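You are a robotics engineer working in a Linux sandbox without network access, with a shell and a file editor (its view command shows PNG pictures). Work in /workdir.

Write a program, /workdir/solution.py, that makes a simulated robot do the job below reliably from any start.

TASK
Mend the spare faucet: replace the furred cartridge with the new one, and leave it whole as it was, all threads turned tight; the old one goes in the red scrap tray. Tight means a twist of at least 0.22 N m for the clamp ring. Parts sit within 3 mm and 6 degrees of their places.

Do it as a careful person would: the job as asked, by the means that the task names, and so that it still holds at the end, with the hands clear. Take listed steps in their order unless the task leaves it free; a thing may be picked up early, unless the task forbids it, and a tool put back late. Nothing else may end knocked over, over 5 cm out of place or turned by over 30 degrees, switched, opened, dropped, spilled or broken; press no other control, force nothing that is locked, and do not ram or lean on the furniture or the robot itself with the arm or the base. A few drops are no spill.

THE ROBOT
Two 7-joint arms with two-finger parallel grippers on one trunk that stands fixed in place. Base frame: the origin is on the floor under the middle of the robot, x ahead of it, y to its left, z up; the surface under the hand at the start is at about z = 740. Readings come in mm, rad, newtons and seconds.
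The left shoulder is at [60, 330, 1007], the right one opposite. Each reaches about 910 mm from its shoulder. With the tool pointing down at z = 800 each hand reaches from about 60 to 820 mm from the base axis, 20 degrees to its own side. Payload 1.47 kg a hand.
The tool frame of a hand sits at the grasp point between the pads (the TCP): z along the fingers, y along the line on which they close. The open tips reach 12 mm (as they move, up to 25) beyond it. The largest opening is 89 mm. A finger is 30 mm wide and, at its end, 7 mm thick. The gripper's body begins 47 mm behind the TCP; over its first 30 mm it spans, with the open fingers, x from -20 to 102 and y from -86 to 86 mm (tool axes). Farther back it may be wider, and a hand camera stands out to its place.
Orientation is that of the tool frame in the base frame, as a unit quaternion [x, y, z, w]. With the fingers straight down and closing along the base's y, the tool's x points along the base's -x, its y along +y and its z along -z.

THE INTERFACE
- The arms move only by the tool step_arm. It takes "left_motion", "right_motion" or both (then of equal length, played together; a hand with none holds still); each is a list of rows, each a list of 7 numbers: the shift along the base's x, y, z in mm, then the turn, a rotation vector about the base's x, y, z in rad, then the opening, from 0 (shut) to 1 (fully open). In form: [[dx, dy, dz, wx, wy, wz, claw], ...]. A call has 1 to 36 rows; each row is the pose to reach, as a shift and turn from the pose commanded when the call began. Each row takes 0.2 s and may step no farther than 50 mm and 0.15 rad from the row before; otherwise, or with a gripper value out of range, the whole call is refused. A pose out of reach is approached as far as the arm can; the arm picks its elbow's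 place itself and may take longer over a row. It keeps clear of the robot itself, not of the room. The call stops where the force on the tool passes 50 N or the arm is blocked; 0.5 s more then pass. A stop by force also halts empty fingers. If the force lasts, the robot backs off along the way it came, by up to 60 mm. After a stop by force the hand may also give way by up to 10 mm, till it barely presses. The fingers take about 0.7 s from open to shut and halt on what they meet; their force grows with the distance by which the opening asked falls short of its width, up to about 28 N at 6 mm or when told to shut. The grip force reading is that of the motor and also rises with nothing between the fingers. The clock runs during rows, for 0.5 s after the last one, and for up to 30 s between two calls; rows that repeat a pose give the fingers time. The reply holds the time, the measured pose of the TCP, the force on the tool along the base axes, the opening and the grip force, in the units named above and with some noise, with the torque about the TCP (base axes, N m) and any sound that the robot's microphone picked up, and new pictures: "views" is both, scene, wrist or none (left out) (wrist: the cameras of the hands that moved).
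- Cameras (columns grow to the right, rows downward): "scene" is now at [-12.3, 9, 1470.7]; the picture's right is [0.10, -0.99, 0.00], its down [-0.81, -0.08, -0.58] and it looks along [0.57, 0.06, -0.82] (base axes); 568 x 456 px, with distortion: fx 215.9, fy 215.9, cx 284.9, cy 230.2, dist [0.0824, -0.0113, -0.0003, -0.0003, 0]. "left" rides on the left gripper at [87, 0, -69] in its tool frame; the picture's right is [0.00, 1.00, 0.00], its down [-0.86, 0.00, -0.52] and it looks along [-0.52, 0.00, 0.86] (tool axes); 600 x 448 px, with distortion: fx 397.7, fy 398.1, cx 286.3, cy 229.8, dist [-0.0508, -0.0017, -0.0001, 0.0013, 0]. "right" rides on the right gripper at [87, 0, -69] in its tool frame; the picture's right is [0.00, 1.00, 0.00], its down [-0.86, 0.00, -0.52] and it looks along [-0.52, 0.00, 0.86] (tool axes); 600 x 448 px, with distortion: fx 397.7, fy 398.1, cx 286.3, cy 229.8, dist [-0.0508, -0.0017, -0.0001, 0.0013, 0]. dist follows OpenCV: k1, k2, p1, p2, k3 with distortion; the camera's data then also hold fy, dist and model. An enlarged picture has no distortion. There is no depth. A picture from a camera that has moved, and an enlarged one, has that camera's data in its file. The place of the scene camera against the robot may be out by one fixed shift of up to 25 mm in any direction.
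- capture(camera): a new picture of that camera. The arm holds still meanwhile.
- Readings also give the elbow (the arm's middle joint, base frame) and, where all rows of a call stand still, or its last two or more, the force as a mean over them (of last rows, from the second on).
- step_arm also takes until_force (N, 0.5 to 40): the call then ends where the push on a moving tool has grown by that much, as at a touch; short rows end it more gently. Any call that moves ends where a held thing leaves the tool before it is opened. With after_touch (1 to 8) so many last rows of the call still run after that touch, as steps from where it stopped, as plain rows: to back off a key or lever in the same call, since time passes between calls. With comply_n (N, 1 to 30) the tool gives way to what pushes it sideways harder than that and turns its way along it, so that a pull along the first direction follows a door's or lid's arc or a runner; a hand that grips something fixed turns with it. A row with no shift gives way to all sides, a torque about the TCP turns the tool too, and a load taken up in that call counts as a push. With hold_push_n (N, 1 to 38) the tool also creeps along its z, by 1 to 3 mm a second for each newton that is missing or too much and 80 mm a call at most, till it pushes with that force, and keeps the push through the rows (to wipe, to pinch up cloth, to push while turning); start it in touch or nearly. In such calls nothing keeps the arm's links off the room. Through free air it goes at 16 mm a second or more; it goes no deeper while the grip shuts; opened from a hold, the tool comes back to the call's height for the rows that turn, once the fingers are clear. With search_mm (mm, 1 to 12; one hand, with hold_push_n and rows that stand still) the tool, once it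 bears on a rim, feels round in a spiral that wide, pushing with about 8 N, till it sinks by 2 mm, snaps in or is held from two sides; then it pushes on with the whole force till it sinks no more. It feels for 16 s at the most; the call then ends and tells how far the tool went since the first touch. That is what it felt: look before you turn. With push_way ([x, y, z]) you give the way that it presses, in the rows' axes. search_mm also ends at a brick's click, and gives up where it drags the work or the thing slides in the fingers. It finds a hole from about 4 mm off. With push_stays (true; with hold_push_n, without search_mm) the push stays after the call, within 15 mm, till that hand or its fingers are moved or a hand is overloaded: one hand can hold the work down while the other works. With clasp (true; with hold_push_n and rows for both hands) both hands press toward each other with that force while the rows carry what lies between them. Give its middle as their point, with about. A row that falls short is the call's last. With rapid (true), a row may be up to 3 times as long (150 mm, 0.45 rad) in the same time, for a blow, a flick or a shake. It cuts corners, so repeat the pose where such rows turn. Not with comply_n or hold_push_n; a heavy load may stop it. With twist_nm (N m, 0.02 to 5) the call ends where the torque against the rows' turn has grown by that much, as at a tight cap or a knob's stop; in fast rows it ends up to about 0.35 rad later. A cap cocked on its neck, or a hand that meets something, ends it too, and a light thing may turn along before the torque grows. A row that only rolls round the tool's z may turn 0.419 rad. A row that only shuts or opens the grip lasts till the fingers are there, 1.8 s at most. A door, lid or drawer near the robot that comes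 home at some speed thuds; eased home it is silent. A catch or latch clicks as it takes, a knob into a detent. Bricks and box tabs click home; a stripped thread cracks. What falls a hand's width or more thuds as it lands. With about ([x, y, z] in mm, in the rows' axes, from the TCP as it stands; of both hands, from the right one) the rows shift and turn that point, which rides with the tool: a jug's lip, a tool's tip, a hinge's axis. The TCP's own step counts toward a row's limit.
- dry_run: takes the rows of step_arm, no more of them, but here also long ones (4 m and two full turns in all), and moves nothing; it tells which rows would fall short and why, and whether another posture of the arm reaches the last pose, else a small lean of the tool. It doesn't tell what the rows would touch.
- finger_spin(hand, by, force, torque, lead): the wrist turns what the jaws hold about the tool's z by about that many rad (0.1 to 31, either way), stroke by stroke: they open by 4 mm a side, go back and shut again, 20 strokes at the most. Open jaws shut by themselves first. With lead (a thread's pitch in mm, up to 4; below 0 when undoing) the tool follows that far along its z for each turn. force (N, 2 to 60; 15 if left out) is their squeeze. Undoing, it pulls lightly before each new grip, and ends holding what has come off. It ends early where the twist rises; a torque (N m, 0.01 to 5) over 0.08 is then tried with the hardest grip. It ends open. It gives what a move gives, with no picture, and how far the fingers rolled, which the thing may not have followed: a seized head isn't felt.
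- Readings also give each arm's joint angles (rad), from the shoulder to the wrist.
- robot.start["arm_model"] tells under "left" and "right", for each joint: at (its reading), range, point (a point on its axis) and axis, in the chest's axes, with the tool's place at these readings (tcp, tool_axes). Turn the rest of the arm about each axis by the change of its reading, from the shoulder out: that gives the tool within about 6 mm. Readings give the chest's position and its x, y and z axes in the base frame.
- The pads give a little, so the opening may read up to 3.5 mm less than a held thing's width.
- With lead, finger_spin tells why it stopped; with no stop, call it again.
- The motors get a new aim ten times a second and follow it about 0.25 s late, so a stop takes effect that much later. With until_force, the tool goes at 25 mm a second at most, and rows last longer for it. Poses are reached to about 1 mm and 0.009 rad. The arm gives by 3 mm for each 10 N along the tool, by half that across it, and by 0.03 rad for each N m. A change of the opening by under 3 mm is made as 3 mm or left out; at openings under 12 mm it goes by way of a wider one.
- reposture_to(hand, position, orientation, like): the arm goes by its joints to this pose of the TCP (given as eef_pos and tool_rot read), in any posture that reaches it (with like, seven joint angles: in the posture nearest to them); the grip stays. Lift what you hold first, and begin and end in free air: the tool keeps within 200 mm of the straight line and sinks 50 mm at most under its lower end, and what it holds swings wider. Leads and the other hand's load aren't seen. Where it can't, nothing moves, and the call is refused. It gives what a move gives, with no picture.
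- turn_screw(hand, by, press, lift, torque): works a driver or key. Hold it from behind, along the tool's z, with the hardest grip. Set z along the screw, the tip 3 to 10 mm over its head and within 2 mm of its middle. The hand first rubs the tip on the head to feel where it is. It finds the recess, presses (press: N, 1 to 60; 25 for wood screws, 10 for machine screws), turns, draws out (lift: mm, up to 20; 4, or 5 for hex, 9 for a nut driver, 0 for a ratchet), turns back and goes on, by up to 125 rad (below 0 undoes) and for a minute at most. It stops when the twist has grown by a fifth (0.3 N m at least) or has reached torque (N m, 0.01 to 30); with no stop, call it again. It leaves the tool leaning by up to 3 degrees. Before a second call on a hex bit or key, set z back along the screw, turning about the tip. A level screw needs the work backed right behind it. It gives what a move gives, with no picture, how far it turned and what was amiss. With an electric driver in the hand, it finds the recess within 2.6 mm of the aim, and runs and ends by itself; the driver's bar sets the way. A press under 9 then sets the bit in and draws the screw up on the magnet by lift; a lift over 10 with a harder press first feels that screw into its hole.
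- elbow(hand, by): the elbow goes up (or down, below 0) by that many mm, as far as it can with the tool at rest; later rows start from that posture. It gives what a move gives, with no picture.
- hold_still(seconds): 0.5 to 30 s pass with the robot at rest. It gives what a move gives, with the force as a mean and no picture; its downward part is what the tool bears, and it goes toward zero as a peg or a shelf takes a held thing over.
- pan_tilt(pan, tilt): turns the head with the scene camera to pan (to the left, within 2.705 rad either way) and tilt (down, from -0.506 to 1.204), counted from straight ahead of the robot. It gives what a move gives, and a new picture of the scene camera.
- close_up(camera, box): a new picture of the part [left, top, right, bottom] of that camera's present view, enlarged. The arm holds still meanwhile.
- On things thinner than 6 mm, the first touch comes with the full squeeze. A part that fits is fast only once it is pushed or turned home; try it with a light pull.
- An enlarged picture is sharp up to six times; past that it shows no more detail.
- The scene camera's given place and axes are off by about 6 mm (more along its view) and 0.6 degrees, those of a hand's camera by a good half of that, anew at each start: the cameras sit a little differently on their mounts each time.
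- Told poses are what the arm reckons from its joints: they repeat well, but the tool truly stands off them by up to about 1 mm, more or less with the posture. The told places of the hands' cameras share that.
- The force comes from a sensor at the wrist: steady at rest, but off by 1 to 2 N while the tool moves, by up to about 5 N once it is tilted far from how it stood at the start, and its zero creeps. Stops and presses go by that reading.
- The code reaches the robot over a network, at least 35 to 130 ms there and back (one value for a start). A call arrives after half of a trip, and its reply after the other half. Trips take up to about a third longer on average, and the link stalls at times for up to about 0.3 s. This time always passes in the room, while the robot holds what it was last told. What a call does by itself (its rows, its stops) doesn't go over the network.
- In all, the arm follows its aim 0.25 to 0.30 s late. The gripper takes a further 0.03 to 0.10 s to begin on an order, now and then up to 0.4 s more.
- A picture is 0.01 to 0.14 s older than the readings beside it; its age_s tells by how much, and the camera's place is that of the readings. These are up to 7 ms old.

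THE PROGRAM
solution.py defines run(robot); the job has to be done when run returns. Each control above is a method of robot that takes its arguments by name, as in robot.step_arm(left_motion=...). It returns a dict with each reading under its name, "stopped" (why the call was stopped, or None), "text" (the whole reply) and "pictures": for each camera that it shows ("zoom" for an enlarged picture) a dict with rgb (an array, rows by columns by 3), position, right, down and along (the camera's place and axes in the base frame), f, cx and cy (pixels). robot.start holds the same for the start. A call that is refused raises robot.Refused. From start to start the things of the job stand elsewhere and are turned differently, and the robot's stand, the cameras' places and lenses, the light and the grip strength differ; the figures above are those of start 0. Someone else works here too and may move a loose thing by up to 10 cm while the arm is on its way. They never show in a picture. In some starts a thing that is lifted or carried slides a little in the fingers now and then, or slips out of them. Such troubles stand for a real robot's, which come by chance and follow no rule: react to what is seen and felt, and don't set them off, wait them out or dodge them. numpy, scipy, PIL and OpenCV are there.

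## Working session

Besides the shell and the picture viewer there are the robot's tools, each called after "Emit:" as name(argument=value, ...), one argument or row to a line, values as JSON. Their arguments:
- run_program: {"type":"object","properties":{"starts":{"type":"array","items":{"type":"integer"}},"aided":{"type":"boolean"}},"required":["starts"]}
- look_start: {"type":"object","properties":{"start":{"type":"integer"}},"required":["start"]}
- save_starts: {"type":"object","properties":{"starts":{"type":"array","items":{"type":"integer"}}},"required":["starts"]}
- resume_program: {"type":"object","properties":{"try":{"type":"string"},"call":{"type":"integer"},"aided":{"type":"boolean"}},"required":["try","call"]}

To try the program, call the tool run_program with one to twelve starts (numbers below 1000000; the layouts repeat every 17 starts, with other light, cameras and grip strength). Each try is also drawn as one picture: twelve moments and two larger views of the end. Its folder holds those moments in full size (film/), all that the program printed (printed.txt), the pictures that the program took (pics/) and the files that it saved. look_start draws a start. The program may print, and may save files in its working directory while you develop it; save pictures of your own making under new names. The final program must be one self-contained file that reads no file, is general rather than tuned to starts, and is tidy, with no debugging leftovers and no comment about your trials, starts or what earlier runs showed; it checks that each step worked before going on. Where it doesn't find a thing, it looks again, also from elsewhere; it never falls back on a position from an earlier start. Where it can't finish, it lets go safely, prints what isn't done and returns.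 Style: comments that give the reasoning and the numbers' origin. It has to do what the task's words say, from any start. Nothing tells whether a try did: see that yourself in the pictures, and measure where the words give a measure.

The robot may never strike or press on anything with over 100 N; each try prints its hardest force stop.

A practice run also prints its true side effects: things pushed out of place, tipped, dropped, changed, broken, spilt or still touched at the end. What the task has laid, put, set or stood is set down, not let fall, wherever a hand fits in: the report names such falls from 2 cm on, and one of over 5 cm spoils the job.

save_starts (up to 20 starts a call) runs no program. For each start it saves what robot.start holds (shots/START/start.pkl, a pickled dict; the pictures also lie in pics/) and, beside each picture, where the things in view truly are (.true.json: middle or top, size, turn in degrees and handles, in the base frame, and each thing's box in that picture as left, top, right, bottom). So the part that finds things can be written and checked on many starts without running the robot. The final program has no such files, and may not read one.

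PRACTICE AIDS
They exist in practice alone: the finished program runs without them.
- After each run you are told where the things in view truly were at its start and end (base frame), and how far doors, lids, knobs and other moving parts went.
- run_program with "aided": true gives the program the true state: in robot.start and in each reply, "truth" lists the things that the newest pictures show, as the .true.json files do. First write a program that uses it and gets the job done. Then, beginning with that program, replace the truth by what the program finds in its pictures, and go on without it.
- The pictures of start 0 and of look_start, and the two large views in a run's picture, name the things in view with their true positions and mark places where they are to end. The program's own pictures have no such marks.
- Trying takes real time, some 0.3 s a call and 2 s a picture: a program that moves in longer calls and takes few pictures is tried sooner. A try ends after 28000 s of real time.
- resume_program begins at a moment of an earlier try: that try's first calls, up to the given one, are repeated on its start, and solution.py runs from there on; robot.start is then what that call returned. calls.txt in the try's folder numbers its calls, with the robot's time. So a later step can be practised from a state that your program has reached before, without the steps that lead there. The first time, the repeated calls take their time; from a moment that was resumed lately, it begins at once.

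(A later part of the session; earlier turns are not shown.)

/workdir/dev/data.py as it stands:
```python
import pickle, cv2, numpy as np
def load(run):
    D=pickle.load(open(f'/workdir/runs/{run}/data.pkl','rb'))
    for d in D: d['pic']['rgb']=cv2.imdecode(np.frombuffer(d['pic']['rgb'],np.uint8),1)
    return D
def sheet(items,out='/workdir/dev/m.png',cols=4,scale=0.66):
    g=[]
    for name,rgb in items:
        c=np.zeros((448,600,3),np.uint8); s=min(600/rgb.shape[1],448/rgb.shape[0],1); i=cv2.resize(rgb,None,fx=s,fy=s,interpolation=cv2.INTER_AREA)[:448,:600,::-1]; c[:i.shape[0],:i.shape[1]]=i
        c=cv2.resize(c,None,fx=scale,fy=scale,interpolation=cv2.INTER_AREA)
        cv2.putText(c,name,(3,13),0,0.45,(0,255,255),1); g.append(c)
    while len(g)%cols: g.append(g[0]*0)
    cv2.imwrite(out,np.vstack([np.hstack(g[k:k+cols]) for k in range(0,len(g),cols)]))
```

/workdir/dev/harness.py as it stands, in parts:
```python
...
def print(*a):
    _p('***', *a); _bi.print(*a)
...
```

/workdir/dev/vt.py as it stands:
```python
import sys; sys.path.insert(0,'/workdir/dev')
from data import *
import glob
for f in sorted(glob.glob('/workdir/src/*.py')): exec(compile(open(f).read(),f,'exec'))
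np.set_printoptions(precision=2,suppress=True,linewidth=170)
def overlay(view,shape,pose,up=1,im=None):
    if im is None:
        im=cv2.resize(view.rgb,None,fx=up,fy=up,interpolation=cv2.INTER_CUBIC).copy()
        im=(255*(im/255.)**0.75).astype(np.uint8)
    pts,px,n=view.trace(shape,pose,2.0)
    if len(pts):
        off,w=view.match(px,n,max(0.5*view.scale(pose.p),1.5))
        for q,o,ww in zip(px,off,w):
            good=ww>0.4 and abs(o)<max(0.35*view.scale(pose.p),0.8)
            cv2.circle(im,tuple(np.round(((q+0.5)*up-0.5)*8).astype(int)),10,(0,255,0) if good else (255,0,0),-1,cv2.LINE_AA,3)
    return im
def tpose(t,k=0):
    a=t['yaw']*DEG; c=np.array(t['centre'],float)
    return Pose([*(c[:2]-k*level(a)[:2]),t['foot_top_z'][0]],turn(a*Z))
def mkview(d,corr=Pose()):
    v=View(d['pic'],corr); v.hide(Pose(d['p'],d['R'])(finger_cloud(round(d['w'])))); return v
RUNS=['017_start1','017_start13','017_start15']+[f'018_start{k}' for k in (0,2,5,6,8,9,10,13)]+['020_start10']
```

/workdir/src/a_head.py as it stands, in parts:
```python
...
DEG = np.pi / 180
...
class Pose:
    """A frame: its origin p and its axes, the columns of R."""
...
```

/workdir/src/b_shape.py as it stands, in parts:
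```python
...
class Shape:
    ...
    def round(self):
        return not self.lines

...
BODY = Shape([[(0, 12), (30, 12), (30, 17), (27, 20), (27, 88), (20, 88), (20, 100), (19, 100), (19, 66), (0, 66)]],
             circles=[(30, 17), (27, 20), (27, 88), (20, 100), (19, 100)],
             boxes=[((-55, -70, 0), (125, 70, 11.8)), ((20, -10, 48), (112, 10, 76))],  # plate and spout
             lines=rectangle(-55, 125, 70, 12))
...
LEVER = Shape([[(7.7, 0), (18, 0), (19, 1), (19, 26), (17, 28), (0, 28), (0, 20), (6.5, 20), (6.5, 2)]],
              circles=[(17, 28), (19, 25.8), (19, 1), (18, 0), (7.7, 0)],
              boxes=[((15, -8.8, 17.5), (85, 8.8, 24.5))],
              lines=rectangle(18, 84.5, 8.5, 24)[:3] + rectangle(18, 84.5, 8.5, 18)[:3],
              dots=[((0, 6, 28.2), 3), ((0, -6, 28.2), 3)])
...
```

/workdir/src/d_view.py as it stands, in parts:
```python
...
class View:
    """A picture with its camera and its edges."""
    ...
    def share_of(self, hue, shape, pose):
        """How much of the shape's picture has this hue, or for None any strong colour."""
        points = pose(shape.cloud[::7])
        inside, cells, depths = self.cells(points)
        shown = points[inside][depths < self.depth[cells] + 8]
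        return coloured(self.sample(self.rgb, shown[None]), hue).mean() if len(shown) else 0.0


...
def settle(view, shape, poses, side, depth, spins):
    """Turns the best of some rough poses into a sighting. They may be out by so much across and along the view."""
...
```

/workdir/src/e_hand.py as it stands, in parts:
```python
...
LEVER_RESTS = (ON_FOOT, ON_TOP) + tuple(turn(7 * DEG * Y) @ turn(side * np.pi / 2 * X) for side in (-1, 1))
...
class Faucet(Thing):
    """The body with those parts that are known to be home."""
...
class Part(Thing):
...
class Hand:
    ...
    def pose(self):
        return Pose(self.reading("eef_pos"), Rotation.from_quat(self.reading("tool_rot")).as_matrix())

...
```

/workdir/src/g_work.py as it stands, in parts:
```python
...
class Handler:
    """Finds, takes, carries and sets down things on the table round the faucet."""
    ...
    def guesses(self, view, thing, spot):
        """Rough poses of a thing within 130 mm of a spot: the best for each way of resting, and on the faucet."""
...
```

```bash
cd /workdir; for s in 7 12 14 16; do echo == $s; grep -v "^\[[0-9]*\] confirm" runs/023_start$s/log.txt | cut -c1-200 | head -70; done
```

```text
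== 7
[24] search faucet at [486.   0.] 0 True err [ 0.6  4.8 -2. ] tilt 0.0/0 yaw -0.5 0.59/1200 cpu 2.9
[39] touch_table 740.34 at [370.2 140.5 764.4] F [-0.1, -0.2, 0.8] cpu 0.0
[56] calibrate_right [0.2 3.6 0.5] 0.76/402 0.69/404 0.71/307 0.77/355 cpu 0.8
[73] calibrate_left [-0.8 -0.5  3.7] 0.75/394 cpu 0.2
[92] search new cartridge at [ 488.6 -280.1] 0 True err [0.2 1.1 0.9] tilt 0.3/0 0.74/363 cpu 1.3
[106] grip right lever at [482.5  -2.6 891.1] hd -94 lean 0 w 37.6 spare 22 cpu 0.0
[108]     step_arm ['heard: pop']
[118] measure lever True tcp-in-part [-1.3 -0.1 26.4] lean 0.3 err [0.2 0.5 0.9] tilt 0.4/1 yaw -0.6 0.66/243 0.66/243 cpu 0.6
[126] set_down right at [380.7 173.6 797.5] cpu 0.6
[144] grip right dome cover at [482.3  -3.4 853.6] hd -90 lean 0 w 54.1 spare 22 cpu 0.1
[146]     step_arm ['heard: pop']
[157] measure dome cover True tcp-in-part [-0.6 -0.1 24.9] lean 0.2 err [-0.1 -0.1  0.4] tilt 0.4/1 0.59/251 0.59/251 cpu 0.2
[164] set_down right at [580.  120.8 795.5] cpu 0.2
[179] grip right clamp ring at [482.4  -2.8 856.4] hd -90 lean 0 w 47.2 spare 22 cpu 0.1
[232] unscrew [482.2  -2.9 868.2] cpu 0.0
[244] measure clamp ring True tcp-in-part [-0.4  2.1 25.8] lean 0.8 err [0.  0.7 0.7] tilt 1.0/1 0.62/245 0.62/245 cpu 0.1
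[254] set_down right at [450.  157.4 796.6] cpu 0.2
[267] grip right furred cartridge at [482.7  -3.1 868.8] hd -90 lean 0 w 24.8 spare 22 cpu 0.1
[276] measure furred cartridge True tcp-in-part [-1.  -0.1 62.3] lean 0.4 err [-0.3 -0.   1. ] tilt 1.0/1 0.63/227 0.63/227 cpu 0.1
[286] set_down right at [520.5 160.7 832.5] cpu 0.2
[295] search scrap tray at [545.6 304.2] 0 True err [-0.2 -0.7 -0.6] yaw -0.6 0.84/326 cpu 1.1
[308] grip left furred cartridge at [519.9 159.2 803.8] hd 90 lean 0 w 24.8 spare 22 cpu 0.1
[313] measure furred cartridge True tcp-in-part [-0.5  0.3 62.6] lean 0.5 err [-0.6 -0.3  1. ] tilt 0.5/0 0.75/237 0.75/237 cpu 0.1
[323] set_down left at [534.2 299.2 837.5] cpu 0.2
[330] search scrap tray at [532.6 301.3] 0 True err [-0.3 -0.9 -0.5] yaw -0.6 0.86/326 cpu 1.0
[339] search scrap tray at [532.7 301.3] 3 True err [-0.6 -1.8 -3.9] yaw -0.5 0.72/326 cpu 1.0
[364] grip right new cartridge at [ 474.8 -271.4  807.9] hd -90 lean 0 w 24.4 spare 22 cpu 0.1
[376] measure new cartridge True tcp-in-part [-0.2  0.4 63.1] lean 0.3 err [0.3 0.4 0.7] tilt 0.3/0 0.72/227 0.72/227 cpu 0.1
[385] insert new cartridge off seat [-0.1  0.1  0.3] cpu 0.6
[390] inspect new cartridge off [-1.2 -0.3  1.6] tilt 0.3 yaw -0.0 cpu 0.3
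[404] grip right clamp ring at [450.5 161.4 765.9] hd -75 lean 0 w 46.5 spare 22 cpu 0.1
[416] measure clamp ring True tcp-in-part [ 0.4 -0.8 25.1] lean 0.4 err [0.2 0.7 0.5] tilt 0.3/0 0.63/222 0.63/222 cpu 0.1
[426] insert clamp ring off seat [0.2 0.8 4.8] cpu 0.4
[490] tighten wrist -0.644 cpu 0.1
[495] inspect clamp ring off [-0.6  0.1  2.2] tilt 0.4 yaw -0.1 cpu 0.4
[509] grip right dome cover at [579.2 119.9 764.3] hd -90 lean 0 w 54.1 spare 22 cpu 0.1
[520] measure dome cover True tcp-in-part [ 0.2  0.4 23.8] lean 0.3 err [-0.2  0.8  0.3] tilt 0.7/1 0.60/250 0.60/250 cpu 0.2
[532] insert dome cover off seat [0.2 0.  1.7] cpu 0.5
[539]     step_arm ['heard: snap']
[541] press dome cover [481.4  -3.  891.7] cpu 0.0
[546] inspect dome cover off [0.6 0.3 1.7] tilt 0.1 yaw -0.1 cpu 0.4
[556] grip right lever at [380.3 172.6 767. ] hd -89 lean 0 w 37.6 spare 22 cpu 0.0
[566] measure lever True tcp-in-part [-0.3  0.1 26.1] lean 0.7 err [ 0.   0.9 -0.2] tilt 0.4/0 yaw 0.1 0.70/246 0.70/246 cpu 0.7
[592] insert lever off seat [0.5 0.4 2.2] cpu 1.1
[600]     step_arm ['heard: snap']
[603] *** Setback: the right arm falls short
[632] grip right lever at [482.5  -3.3 891.1] hd -94 lean 0 w 37.6 spare 22 cpu 0.0
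[634]     step_arm ['heard: pop']
[639] measure lever True tcp-in-part [-0.3  0.6 26.7] lean 0.4 err [-0.6  0.6  0.7] tilt 0.2/0 yaw -0.4 0.69/255 0.69/255 cpu 0.7
[647] insert lever off seat [ 0.7 -0.2  2.1] cpu 1.1
[654]     step_arm ['heard: snap']
[657] *** Setback: the right arm falls short
[685] grip right lever at [482.6  -2.7 891.1] hd -94 lean 0 w 37.6 spare 22 cpu 0.0
[687]     step_arm ['heard: pop']
[692] measure lever True tcp-in-part [-1.2  0.3 26.3] lean 0.7 err [-0.6  0.7  0.4] tilt 0.3/1 yaw -0.6 0.65/247 0.65/247 cpu 0.6
[700] insert lever off seat [0.3 0.3 1.8] cpu 1.0
[707]     step_arm ['heard: snap']
[711] *** Setback: the right arm falls short
[739] grip right lever at [481.8 -11.5 895.8] hd -93 lean 20 w 37.6 spare 22 cpu 0.0
[741]     step_arm ['heard: pop']
[751] measure lever True tcp-in-part [ 8.1  0.3 31.3] lean 19.1 err [-0.3  0.9 -0.2] tilt 0.4/1 yaw -0.6 0.65/236 0.65/236 cpu 0.6
[759] set_down right at [379.8 164.1 801.7] cpu 0.7
[769] grip right lever at [380.1 174.3 767.4] hd -90 lean 0 w 37.6 spare 22 cpu 0.0
[780] measure lever True tcp-in-part [-0.8  0.3 26.5] lean 0.4 err [-0.5  1.   0.4] tilt 0.2/1 yaw 0.1 0.70/248 0.70/248 cpu 0.7
[788] insert lever off seat [-0.1  0.4  1.7] cpu 1.1
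[796]     step_arm ['heard: snap']
[799] *** Setback: the right arm falls short
[826] grip right lever at [482.2  -2.2 890.9] hd -94 lean 0 w 37.6 spare 22 cpu 0.0
[828]     step_arm ['heard: pop']
[833] measure lever True tcp-in-part [-1.6  0.2 25.9] lean 0.7 err [ 0.1  0.9 -0.1] tilt 0.0/1 yaw -0.7 0.69/245 0.69/245 cpu 0.7
== 12
[22] search faucet at [ 614. -128.] 0 True err [3.5 1.5 1.9] tilt 0.0/0 yaw -1.2 0.52/1201 cpu 2.9
[36] touch_table 740.13 at [460.8 -39.7 764.4] F [0.0, 0.2, 0.1] cpu 0.0
[52] calibrate_right [-4.  -0.7  0.2] 0.78/362 0.75/398 0.76/321 0.73/394 cpu 0.8
[68] calibrate_left [-4.7 -0.4 -0.6] 0.65/397 cpu 0.2
[84] search new cartridge at [ 638.4 -390.2] 0 True err [0.9 1.6 1.4] tilt 0.8/0 0.71/364 cpu 1.5
[96] grip right lever at [ 616.7 -127.5  891.3] hd -92 lean 0 w 37.4 spare 22 cpu 0.0
[98]     step_arm ['heard: pop']
[108] measure lever True tcp-in-part [ 0.5 -0.5 26.1] lean 0.3 err [0.3 1.8 1.1] tilt 1.0/1 yaw 0.0 0.61/227 0.61/227 cpu 0.5
[115] set_down right at [489.   22.5 797.3] cpu 0.6
[131] grip right dome cover at [ 616.8 -126.9  853.9] hd -90 lean 0 w 54.2 spare 22 cpu 0.1
[133]     step_arm ['heard: pop']
[144] measure dome cover True tcp-in-part [-0.4 -0.5 25.5] lean 0.4 err [0.7 1.6 0.2] tilt 0.5/0 0.61/245 0.61/245 cpu 0.2
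[151] set_down right at [640.1  30.3 796.4] cpu 0.2
[165] grip right clamp ring at [ 616.7 -126.4  856.3] hd -90 lean 0 w 47.2 spare 22 cpu 0.1
[214] unscrew [ 617.  -125.6  869.5] cpu 0.0
[226] measure clamp ring True tcp-in-part [ 0.3  1.3 26.6] lean 0.3 err [0.1 1.1 0.5] tilt 1.4/1 0.69/227 0.69/227 cpu 0.1
[235] set_down right at [559.7  28.9 798.3] cpu 0.2
[247] grip right furred cartridge at [ 617.2 -126.3  870. ] hd -90 lean 0 w 25.0 spare 22 cpu 0.1
[258] measure furred cartridge True tcp-in-part [-0.5 -0.5 63.7] lean 0.5 err [0.2 1.4 0.6] tilt 0.5/0 0.66/237 0.66/237 cpu 0.1
[264] set_down right at [ 449.5 -229.3  834.4] cpu 0.2
[271] search scrap tray at [593.5 195.3] 0 True err [-0.8  1.1 -3.8] yaw 0.5 0.82/326 cpu 1.0
[285] grip left furred cartridge at [ 450.7 -232.8  804.2] hd 90 lean 0 w 25.0 spare 22 cpu 0.1
[293] measure furred cartridge True tcp-in-part [ 0.5 -0.1 62.5] lean 0.2 err [ 0.  -0.8  1.7] tilt 0.2/0 0.74/234 0.74/234 cpu 0.2
[303] set_down left at [572.3 187.6 839. ] cpu 0.2
[325] grip right new cartridge at [ 610.  -379.5  807.1] hd -90 lean 0 w 25.0 spare 22 cpu 0.1
[335] measure new cartridge True tcp-in-part [-0.6 -0.2 63. ] lean 0.5 err [1.  1.6 0.4] tilt 0.4/1 0.68/240 0.68/240 cpu 0.1
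[344] insert new cartridge off seat [ 0.3 -0.1 -0. ] cpu 0.4
[350] inspect new cartridge off [-0.5 -0.1  1.5] tilt 0.2 yaw -0.1 cpu 0.3
[364] grip right clamp ring at [561.1  29.2 765.7] hd -120 lean 0 w 45.6 spare 22 cpu 0.1
[374] measure clamp ring True tcp-in-part [ 0.6 -0.3 25.3] lean 0.5 err [1.  1.5 0.5] tilt 0.5/0 0.68/222 0.68/222 cpu 0.1
[385] insert clamp ring off seat [0.1 0.2 4.2] cpu 0.4
[449] tighten wrist -0.426 cpu 0.1
[455] inspect clamp ring off [-1.2 -0.   1.4] tilt 0.6 yaw -0.1 cpu 0.4
[468] grip right dome cover at [640.1  30.6 765.4] hd -90 lean 0 w 54.2 spare 22 cpu 0.1
[478] measure dome cover True tcp-in-part [-0.4 -0.5 24.8] lean 0.1 err [1.  1.3 0.6] tilt 0.1/0 0.70/246 0.70/246 cpu 0.2
[490] insert dome cover off seat [ 0.1 -0.2  1.3] cpu 0.6
[497]     step_arm ['heard: snap']
[500] *** Setback: the right arm falls short
[532] grip right dome cover at [ 616.9 -127.4  853.3] hd -90 lean 0 w 54.2 spare 22 cpu 0.1
[534]     step_arm ['heard: pop']
[539] measure dome cover True tcp-in-part [ 0.4 -0.5 24.5] lean 0.3 err [0.6 1.4 1.1] tilt 0.7/0 0.69/244 0.69/244 cpu 0.2
[551] insert dome cover off seat [-0.   0.2  1. ] cpu 0.6
[558]     step_arm ['heard: snap']
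[561] *** Setback: the right arm falls short
[591] grip right dome cover at [ 616.3 -126.7  854. ] hd -60 lean 0 w 53.8 spare 22 cpu 0.1
[593]     step_arm ['heard: pop']
[598] measure dome cover True tcp-in-part [-0.1 -0.7 25.3] lean 0.3 err [0.1 1.3 1. ] tilt 0.6/0 0.68/245 0.68/245 cpu 0.2
[610] insert dome cover off seat [ 0.1 -0.   1.3] cpu 0.5
[617]     step_arm ['heard: snap']
[621] *** Setback: the right arm falls short
[652] grip right dome cover at [ 616.4 -126.   853.1] hd -75 lean 0 w 53.4 spare 22 cpu 0.1
[654]     step_arm ['heard: pop']
[659] measure dome cover True tcp-in-part [-0.5 -1.  24.4] lean 0.1 err [0.5 1.5 0.4] tilt 0.1/0 0.65/243 0.65/243 cpu 0.2
[671] insert dome cover off seat [-0.4 -0.2  1. ] cpu 0.5
[678]     step_arm ['heard: snap']
[681] *** Setback: the right arm falls short
[712] grip right dome cover at [ 617.4 -126.9  853.4] hd -135 lean 0 w 53.8 spare 22 cpu 0.1
[714]     step_arm ['heard: pop']
[721] measure dome cover True tcp-in-part [-0.4 -0.6 24.6] lean 0.3 err [0.9 2.1 0.4] tilt 0.2/0 0.69/243 0.69/243 cpu 0.2
[734] insert dome cover off seat [0.5 0.3 1.6] cpu 0.5
[741]     step_arm ['heard: snap']
[744] *** Setback: the right arm falls short
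[774] grip right dome cover at [ 616.2 -127.2  853.5] hd -45 lean 0 w 53.4 spare 22 cpu 0.1
[776]     step_arm ['heard: pop']
[782] measure dome cover True tcp-in-part [ 1.7  0.6 29.7] lean 1.8 err [0.9 2.3 1.1] tilt 2.0/2 0.75/217 0.75/217 cpu 0.2
[794] insert dome cover off seat [ 0.2 -0.1  1.9] cpu 0.5
[802]     step_arm ['heard: snap']
[805] *** Setback: the right arm falls short
[837] grip right dome cover at [ 616.1 -127.   853.1] hd -90 lean 0 w 52.3 spare 22 cpu 0.1
[838]     step_arm ['heard: pop']
== 14
[23] search faucet at [606. -16.] 0 True err [-0.5  3.   6. ] tilt 0.0/0 yaw -0.5 0.55/1191 cpu 3.2
[38] touch_table 740.82 at [460.4 100.4 765. ] F [-0.2, -0.1, 0.4] cpu 0.0
[54] calibrate_right [0.7 0.1 3.5] 0.78/361 0.76/394 0.75/308 0.77/364 cpu 0.9
[71] calibrate_left [ 2.7  1.5 -4. ] 0.63/419 cpu 0.2
[88] search new cartridge at [ 636.9 -312.3] 0 True err [0.5 0.7 2.7] tilt 1.0/0 0.74/363 cpu 1.3
[103] grip right lever at [605.4  -6.7 891.1] hd -89 lean 0 w 37.5 spare 22 cpu 0.0
[106]     step_arm ['heard: pop']
[116] measure lever True tcp-in-part [ 0.1  0.2 25.4] lean 0.2 err [-0.4  1.4  1.5] tilt 0.3/0 yaw -0.8 0.64/230 0.64/230 cpu 0.6
[123] set_down right at [460.3 122.6 797.4] cpu 0.6
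[141] grip right dome cover at [605.3  -6.7 853.8] hd -90 lean 0 w 54.3 spare 22 cpu 0.1
[144]     step_arm ['heard: pop']
[155] measure dome cover True tcp-in-part [-0.  -0.  24.1] lean 0.1 err [0.5 1.4 1.7] tilt 0.6/1 0.62/252 0.62/252 cpu 0.2
[162] set_down right at [ 480.  -200.   796.1] cpu 0.2
[177] grip right clamp ring at [605.2  -7.6 857. ] hd -90 lean 0 w 47.1 spare 22 cpu 0.1
[226] unscrew [604.8  -7.5 869.3] cpu 0.0
[238] measure clamp ring True tcp-in-part [ 0.1  1.5 26.1] lean 0.6 err [-0.2  2.   1.5] tilt 1.3/1 0.64/225 0.64/225 cpu 0.2
[248] set_down right at [530.4 137.5 797.7] cpu 0.2
[260] grip right furred cartridge at [605.3  -8.  870.9] hd -90 lean 0 w 24.9 spare 22 cpu 0.1
[270] measure furred cartridge True tcp-in-part [ 2.   0.3 63.6] lean 1.0 err [0.  0.8 1.5] tilt 0.6/0 0.65/244 0.65/244 cpu 0.1
[277] set_down right at [ 460.5 -121.6  835.2] cpu 0.2
[285] search scrap tray at [584.3 292.8] 0 True err [-1.3 -1.7 -0.9] yaw 0.4 0.97/326 cpu 1.0
[299] grip left furred cartridge at [ 458.8 -121.2  803.3] hd 90 lean 0 w 24.9 spare 22 cpu 0.1
[307] measure furred cartridge True tcp-in-part [ 0.6  0.8 62.9] lean 0.5 err [-0.7 -0.4  0.3] tilt 0.2/0 0.75/231 0.75/231 cpu 0.1
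[316] set_down left at [570.8 288.8 837.6] cpu 0.2
[338] grip right new cartridge at [ 617.6 -302.5  809.4] hd -90 lean 0 w 24.3 spare 22 cpu 0.1
[348] measure new cartridge True tcp-in-part [ 0.3 -0.9 64.4] lean 0.5 err [0.4 0.9 1.6] tilt 0.2/1 0.70/234 0.70/234 cpu 0.1
[362]    STOP stopped in row 3 (right hand): it sank and bears again, or is held from two sides; the commanded pose is now the measured one
[364] insert new cartridge off seat [-1.2 -0.5  1. ] cpu 0.4
[369] inspect new cartridge off [-0.8  0.2  1.8] tilt 0.4 yaw -0.2 cpu 0.3
[384] grip right clamp ring at [530.2 137.6 765.9] hd -105 lean 0 w 47.1 spare 22 cpu 0.1
[394] measure clamp ring True tcp-in-part [ 0.4  1.6 23.6] lean 0.7 err [0.3 1.5 1.6] tilt 0.1/1 0.62/247 0.62/247 cpu 0.1
[414]    STOP stopped in row 3 (right hand): it sank and bears again, or is held from two sides; the commanded pose is now the measured one
[415] insert clamp ring off seat [-0.5 -1.   5.1] cpu 0.5
[477] tighten wrist -0.56 cpu 0.1
[482] inspect clamp ring off [ 0.5 -1.2 -1. ] tilt 1.5 yaw -0.3 cpu 0.4
[494] grip right dome cover at [ 480.8 -201.1  765.2] hd -90 lean 0 w 54.3 spare 22 cpu 0.1
[505] measure dome cover True tcp-in-part [ 0.8  0.2 23.6] lean 0.6 err [0.1 1.8 1.5] tilt 0.8/1 0.59/254 0.59/254 cpu 0.2
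[524]    STOP stopped in row 3 (right hand): it sank and bears again, or is held from two sides; the commanded pose is now the measured one
[526] insert dome cover off seat [-1.3 -1.5  2.9] cpu 0.8
[533]     step_arm ['heard: snap']
[536] *** Setback: the right arm falls short
[568] grip right dome cover at [603.1  -7.4 854.6] hd -75 lean 0 w 52.8 spare 22 cpu 0.1
[570]     step_arm ['heard: pop']
[574] measure dome cover True tcp-in-part [ 1.2  0.6 25. ] lean 0.9 err [-0.1  1.9  2.1] tilt 0.1/1 0.61/244 0.61/244 cpu 0.2
[586] insert dome cover off seat [-0.6 -0.3  3. ] cpu 0.5
[594]     step_arm ['heard: snap']
[597] *** Setback: the right arm falls short
[625] grip right dome cover at [603.1  -7.1 854.2] hd -105 lean 0 w 54.3 spare 22 cpu 0.1
[627]     step_arm ['heard: pop']
[632] measure dome cover True tcp-in-part [ 1.3  0.3 24.7] lean 0.6 err [-0.2  1.7  1.3] tilt 0.2/1 0.61/249 0.61/249 cpu 0.2
[643] insert dome cover off seat [-0.8 -0.3  3. ] cpu 0.6
[651]     step_arm ['heard: snap']
[652] press dome cover [603.3  -7.6 893.2] cpu 0.0
[658] inspect dome cover off [-0.3 -0.5  1.6] tilt 0.6 yaw -0.1 cpu 0.4
[671] grip right lever at [461.6 122.  768.4] hd -89 lean 0 w 37.5 spare 22 cpu 0.0
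[682] measure lever True tcp-in-part [-0.   0.4 26.7] lean 0.4 err [-0.6  0.9  1. ] tilt 0.3/0 yaw -0.6 0.66/232 0.66/232 cpu 0.7
[707] insert lever off seat [-2.1 -1.7  2.4] cpu 1.1
[708] *** Setback: the right arm falls short
[732] grip right lever at [603.   -7.4 893.3] hd -88 lean 0 w 37.5 spare 22 cpu 0.0
[739] measure lever True tcp-in-part [ 0.9  0.2 26.6] lean 0.3 err [-0.3  1.7  1.8] tilt 0.1/0 yaw -0.6 0.65/233 0.65/233 cpu 0.7
[746] insert lever off seat [-0.1 -0.2  1.1] cpu 1.1
[754]     step_arm ['heard: snap']
[757] *** Setback: the right arm falls short
[786] grip right lever at [602.9  -7.3 891.7] hd -89 lean 0 w 37.5 spare 22 cpu 0.0
[788]     step_arm ['heard: pop']
[792] measure lever True tcp-in-part [ 0.9  0.1 26.5] lean 0.5 err [0.3 1.  1.2] tilt 0.6/0 yaw 0.8 0.64/234 0.64/234 cpu 0.7
[805]    STOP stopped in row 3 (right hand): it sank and bears again, or is held from two sides; the commanded pose is now the measured one
[806] insert lever off seat [-2.  -0.8  0.5] cpu 1.1
[813]     step_arm ['heard: snap']
[816] *** Setback: the right arm falls short
== 16
[24] search faucet at [438. -64.] 0 True err [-4.7  3.   4.8] tilt 0.0/0 yaw 0.2 0.52/1201 cpu 2.8
[38] touch_table 740.13 at [289.9  20.3 764.1] F [-0.3, -0.5, 1.1] cpu 0.0
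[54] calibrate_right [4.1 0.5 8.6] 0.61/404 0.68/403 0.70/308 0.72/360 cpu 0.9
[70] calibrate_left [0.7 4.5 4.8] 0.62/411 cpu 0.3
[88] search new cartridge at [ 405.  -366.6] 0 True err [ 0.6 -1.2  0.9] tilt 0.6/0 0.72/366 cpu 1.3
[102] grip right lever at [460.6 -64.8 890. ] hd -103 lean 0 w 37.4 spare 22 cpu 0.0
[104]     step_arm ['heard: pop']
[115] measure lever True tcp-in-part [ 0.1 -0.5 25.7] lean 0.5 err [0.4 0.2 0.5] tilt 0.3/0 yaw 0.5 0.65/224 0.65/224 cpu 0.6
[123] set_down right at [569.4 103.2 796. ] cpu 0.6
[140]     step_arm ['heard: pop']
[140] grip right dome cover at [461.4 -65.1 853.6] hd -90 lean 0 w 52.6 spare 22 cpu 0.1
[154] measure dome cover True tcp-in-part [ 0.2 -0.4 24.6] lean 0.8 err [-0.6 -0.3  1.1] tilt 0.2/0 0.53/236 0.53/236 cpu 0.2
[160] set_down right at [409.6  90.5 795.8] cpu 0.2
[174] grip right clamp ring at [460.4 -64.9 856. ] hd -90 lean 0 w 46.0 spare 22 cpu 0.1
[223] unscrew [461.2 -64.7 868.1] cpu 0.0
[235] measure clamp ring True tcp-in-part [ 0.7 -0.7 25.5] lean 0.5 err [-0.7 -0.5  0.8] tilt 1.2/1 0.57/248 0.57/248 cpu 0.2
[246] set_down right at [489.1 101.2 796. ] cpu 0.2
[258] grip right furred cartridge at [461.  -65.8 870.2] hd -90 lean 0 w 24.6 spare 22 cpu 0.1
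[268] measure furred cartridge True tcp-in-part [ 0.  -0.5 63.9] lean 0.6 err [ 0.1 -1.   0.4] tilt 0.3/1 0.61/241 0.61/241 cpu 0.2
[275] set_down right at [328.6  39.9 834.5] cpu 0.2
[283] search scrap tray at [500.2 262.9] 0 True err [-1.5  0.1 -5.3] yaw 0.6 0.72/326 cpu 1.0
[297] grip left furred cartridge at [330.7  42.  802.5] hd 90 lean 0 w 24.6 spare 22 cpu 0.1
[304] measure furred cartridge True tcp-in-part [ 0.7 -1.2 63.4] lean 0.7 err [ 1.5  0.6 -0.6] tilt 0.4/0 0.61/238 0.61/238 cpu 0.2
[313] set_down left at [486.1 257.4 836.1] cpu 0.2
[332] grip right new cartridge at [ 396.2 -356.   808.3] hd -90 lean 0 w 25.0 spare 22 cpu 0.1
[343] measure new cartridge True tcp-in-part [-0.7  0.  64. ] lean 0.6 err [ 0.6 -0.7  0.8] tilt 0.5/0 0.66/243 0.66/243 cpu 0.2
[352] insert new cartridge off seat [ 0.3 -0.6  0.1] cpu 0.4
[358] inspect new cartridge off [-0.3 -0.1  1.3] tilt 0.3 yaw 0.0 cpu 0.3
[371] grip right clamp ring at [490.4 100.2 766.3] hd -90 lean 0 w 47.2 spare 22 cpu 0.1
[382] measure clamp ring True tcp-in-part [ 0.2  0.  26.3] lean 0.3 err [-0.2 -0.5  1. ] tilt 0.3/0 0.59/246 0.59/246 cpu 0.1
[392] insert clamp ring off seat [-0.  -0.4  4.4] cpu 0.4
[454] tighten wrist -0.796 cpu 0.1
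[459] inspect clamp ring off [-1.4 -0.1  1.5] tilt 0.7 yaw -0.0 cpu 0.4
[471] grip right dome cover at [410.6  89.9 764.7] hd -90 lean 0 w 52.6 spare 22 cpu 0.1
[481] measure dome cover True tcp-in-part [ 0.4 -0.2 23.6] lean 0.1 err [-0.3 -0.4  0.7] tilt 0.1/0 0.56/234 0.56/234 cpu 0.2
[492] insert dome cover off seat [-0.4 -0.6  2.3] cpu 0.6
[500]     step_arm ['heard: snap']
[503] *** Setback: the right arm falls short
[533] grip right dome cover at [460.6 -65.3 854.3] hd -60 lean 0 w 52.6 spare 22 cpu 0.1
[535]     step_arm ['heard: pop']
[540] measure dome cover True tcp-in-part [ 0.3  0.4 25.4] lean 0.7 err [ 0.4 -0.1  0.9] tilt 0.2/0 0.62/242 0.62/242 cpu 0.2
[560]    STOP stopped in row 3 (right hand): it sank and bears again, or is held from two sides; the commanded pose is now the measured one
[561] insert dome cover off seat [-0.  -0.6  2.6] cpu 0.6
[569]     step_arm ['heard: snap']
[572] *** Setback: the right arm falls short
[602] grip right dome cover at [460.7 -65.4 853.6] hd -60 lean 0 w 52.3 spare 22 cpu 0.1
[604]     step_arm ['heard: pop']
[609] measure dome cover True tcp-in-part [ 0.5  0.4 25.4] lean 0.3 err [ 0.5 -0.3  1. ] tilt 0.4/0 0.63/230 0.63/230 cpu 0.2
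[621] insert dome cover off seat [-0.3  0.3  1.6] cpu 0.5
[628]     step_arm ['heard: snap']
[631] *** Setback: the right arm falls short
[661] grip right dome cover at [460.5 -65.8 853.8] hd -60 lean 0 w 52.3 spare 22 cpu 0.1
[663]     step_arm ['heard: pop']
[668] measure dome cover True tcp-in-part [ 0.4  1.  25.2] lean 0.2 err [ 0.  -1.   0.7] tilt 0.1/0 0.65/223 0.65/223 cpu 0.2
[680] insert dome cover off seat [-0.1  0.2  2. ] cpu 0.6
[688]     step_arm ['heard: snap']
[691] *** Setback: the right arm falls short
[720] grip right dome cover at [460.2 -65.5 853.7] hd -75 lean 0 w 54.2 spare 22 cpu 0.1
[722]     step_arm ['heard: pop']
[727] measure dome cover True tcp-in-part [ 0.5  0.5 24.8] lean 0.2 err [ 0.5 -0.1  0.6] tilt 0.5/0 0.60/251 0.60/251 cpu 0.2
[739] insert dome cover off seat [0.2 0.2 1.9] cpu 0.6
[746]     step_arm ['heard: snap']
[750] *** Setback: the right arm falls short
[781] grip right dome cover at [460.5 -65.5 853.9] hd -60 lean 0 w 54.2 spare 22 cpu 0.1
[782]     step_arm ['heard: pop']
[788] measure dome cover True tcp-in-part [-0.7  0.5 24.9] lean 0.5 err [ 0.4 -0.7  0.5] tilt 0.3/0 0.62/246 0.62/246 cpu 0.2
[800] insert dome cover off seat [-0.2 -0.4  2.4] cpu 0.6
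[807]     step_arm ['heard: snap']
[810] *** Setback: the right arm falls short
[841] grip right dome cover at [460.5 -64.9 853.1] hd -45 lean 0 w 52.3 spare 22 cpu 0.1
```

View /workdir/runs/023_start11/film.png

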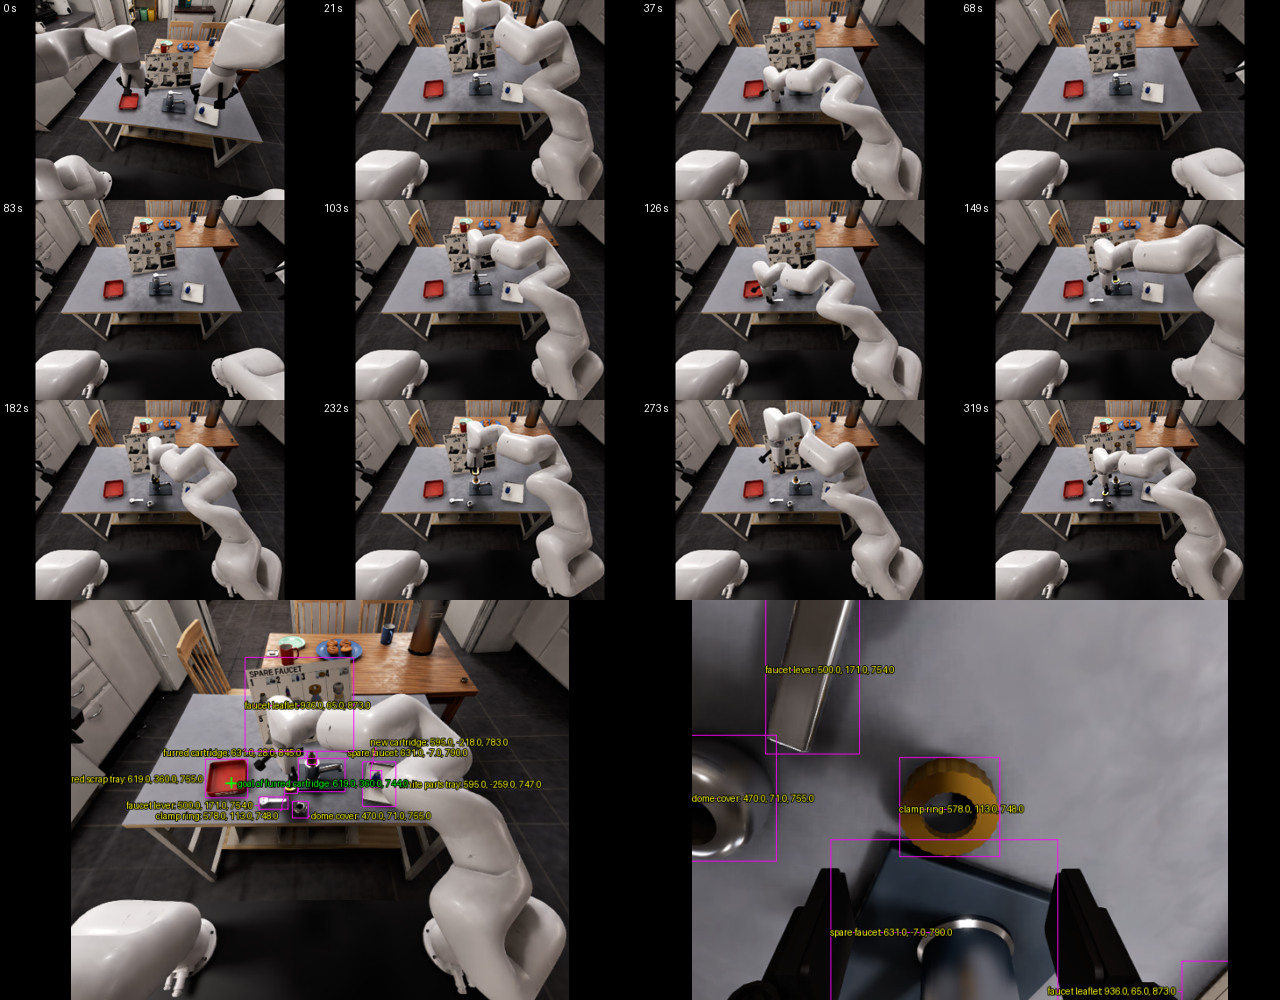

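```bash
cd /workdir; sed -n 112,128p runs/023_start11/calls.txt; ls runs/023_start11/pics | tail -5; tail -12 runs/023_start11/printed.txt | cut -c1-200
```

```text
112 213.5 s step_arm
113 215.3 s step_arm
114 216.5 s step_arm
115 219.8 s step_arm
116 220.7 s step_arm
117 222.1 s step_arm
118 226.2 s step_arm
119 228.6 s step_arm
120 230.5 s step_arm
121 232.2 s step_arm
122 234.8 s step_arm
123 237.4 s hold_still
124 238.7 s step_arm
125 241.3 s hold_still
126 242.5 s step_arm
127 245.1 s hold_still
128 246.4 s step_arm
099_zoom.png
111_zoom.json
111_zoom.png
113_zoom.json
113_zoom.png
Setback: the right arm falls short
Setback: the right arm falls short
Setback: the right arm falls short
Setback: the right arm falls short
Setback: the right arm falls short
Setback: the right arm falls short
Setback: the right arm falls short
Setback: the right arm falls short
Setback: the right arm falls short
Setback: the right arm falls short
Setback: the right arm falls short
Not done: take off the clamp ring; take off the furred cartridge; put the furred cartridge in the scrap tray; fit the new cartridge; fit the clamp ring; fit the dome cover; fit the lever; see that the
```

```bash
cd /workdir; cat > dev/t13.py <<'E'
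from vt import *
D=load('023_start4')
it=[(f"{i} {d['tag']} {d['t']:.0f}",d['pic']['rgb']) for i,d in enumerate(D) if d['name']=='lever' and d['t']>110]
sheet(it,cols=5,scale=0.6)
print(D[-1]['truth'].get('faucet lever'), D[-1]['truth'].get('faucet leaflet'))
E
cd dev; python3 t13.py
```

```text
{'name': 'faucet lever', 'centre': [493.0, 252.0, 755.0], 'size': [104.0, 38.0, 28.0], 'yaw': 84.0, 'tilt': 89, 'foot_top_z': [730.0, 780.0]} {'name': 'faucet leaflet', 'centre': [885.0, -52.0, 873.0], 'size': [420.0, 193.0, 265.0], 'yaw': -105.0, 'tilt': 0, 'foot_top_z': [740.0, 1005.0]}
```

View /workdir/dev/m.png

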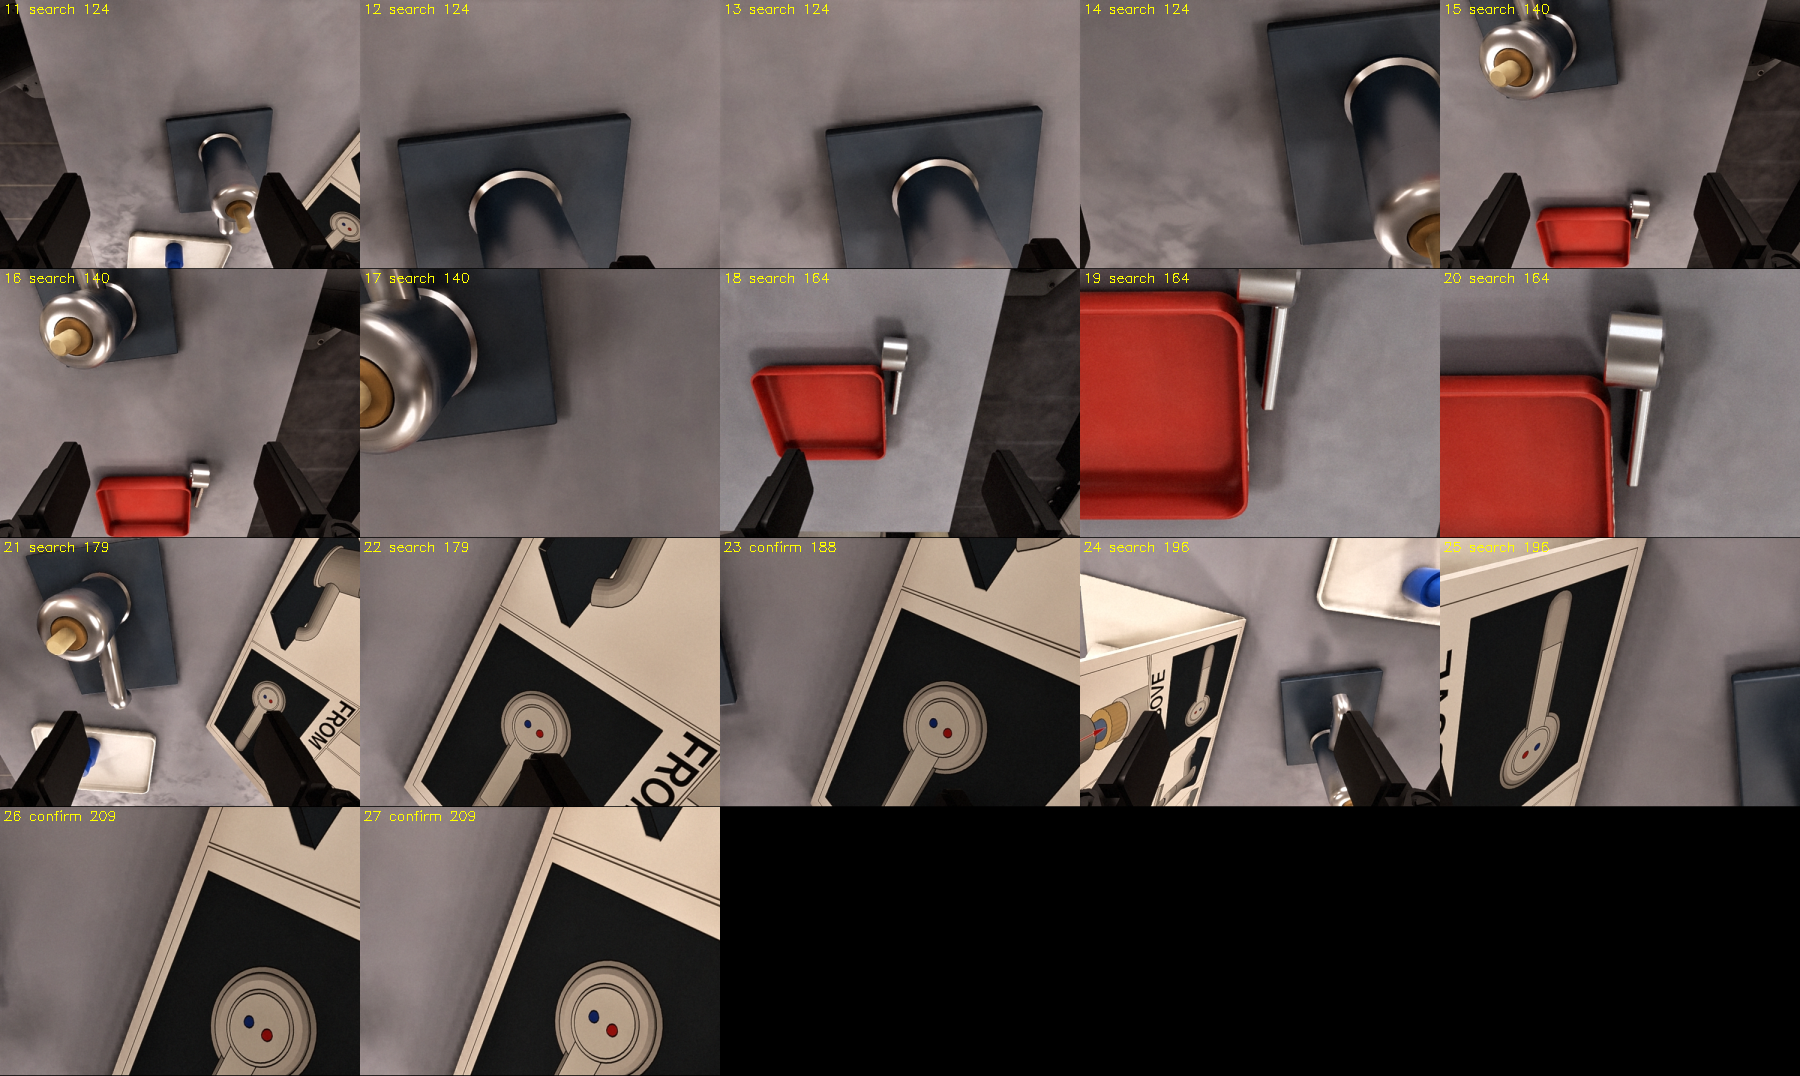

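```bash
cd /workdir; cat > dev/t14.py <<'E'
from vt import *
import time
D=load('023_start4')
def dv(d):
    v=View(d['pic'],Pose(*d['corr'])); v.depth=d['depth'].astype(np.float32); return v
lever=Part("lever", LEVER, None, LEVER_RESTS, width=38, handle=(56, 0, 21), seat=124, proud=1, press=0)
class H: pass
h=H(); h.faucet=Faucet('faucet',BODY); h.faucet.pose=Pose(*D[18]['faucet'])
wide=dv(D[18]); spot=D[18]['point']
t=time.process_time()
g=list(Handler.guesses(h,wide,lever,spot)); print('guess',time.process_time()-t)
it=[]
for p in g:
    s=settle(wide,LEVER,[p],4,14,AXES)
    print(p(LEVER.middle),p.R[2],round(p.yaw/DEG),'col',round(wide.share_of(None,LEVER,p),2),'->',s.pose(LEVER.middle),s.pose.R[2],round(s.quality,2),s.count,round(s.weight,1))
    it.append((f'{s.quality:.2f}',overlay(wide,LEVER,s.pose,2)[150:600,400:1000]))
print('settle',time.process_time()-t)
sheet(it,cols=4,scale=0.75)
E
cd dev; python3 t14.py
```

```text
guess 5.980255338
[490.66 248.14 754.03] [0. 0. 1.] 89 col 0.06 -> [492.58 257.55 735.01] [-0.   -0.02  1.  ] 0.29 394 1.7
[490.66 288.14 754.03] [0. 0. 1.] -89 col 0.19 -> [491.6  294.35 735.84] [ 0.02 -0.06  1.  ] 0.21 404 0.1
[550.66 356.14 754.03] [0. 0. 1.] -6 col 0.97 -> [551.33 347.95 763.94] [ 0. -0.  1.] 0.25 413 1.1
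[550.66 360.14 754.03] [ 0.  0. -1.] 6 col 0.98 -> [552.17 367.05 745.76] [ 0.02 -0.01 -1.  ] 0.3 413 2.0
[490.66 248.14 754.03] [ 0.  0. -1.] 89 col 0.05 -> [492.57 251.6  748.99] [ 0.06  0.01 -1.  ] 0.26 395 1.2
[554.66 256.14 754.03] [ 0.  0. -1.] 0 col 1.0 -> [552.75 258.57 745.47] [ 0.04  0.07 -1.  ] 0.27 397 1.3
[482.66 300.14 755.1 ] [-0.12 -0.99  0.  ] -100 col 0.19 -> [480.52 314.77 735.93] [-0.15 -0.98 -0.09] 0.35 349 2.8
[486.66 312.14 755.1 ] [-0.12 -0.99  0.  ] -94 col 0.2 -> [480.7  320.9  732.53] [-0.14 -0.98 -0.11] 0.34 338 2.6
[510.66 300.14 755.1 ] [-0.12 -0.99  0.  ] 100 col 0.84 -> [512.63 313.72 743.7 ] [-0.29 -0.96  0.02] 0.26 393 1.1
[490.66 316.14 755.1 ] [-0.12  0.99  0.  ] 83 col 0.28 -> [489.13 325.88 743.39] [-0.13  0.99  0.02] 0.24 398 0.9
[490.66 328.14 755.1 ] [-0.12  0.99  0.  ] 83 col 0.26 -> [489.21 327.7  742.57] [-0.15  0.99  0.03] 0.25 397 1.0
[486.66 300.14 755.1 ] [-0.12  0.99  0.  ] -94 col 0.16 -> [489.79 306.79 741.42] [-0.06  1.   -0.05] 0.36 420 3.4
settle 6.836948368
```

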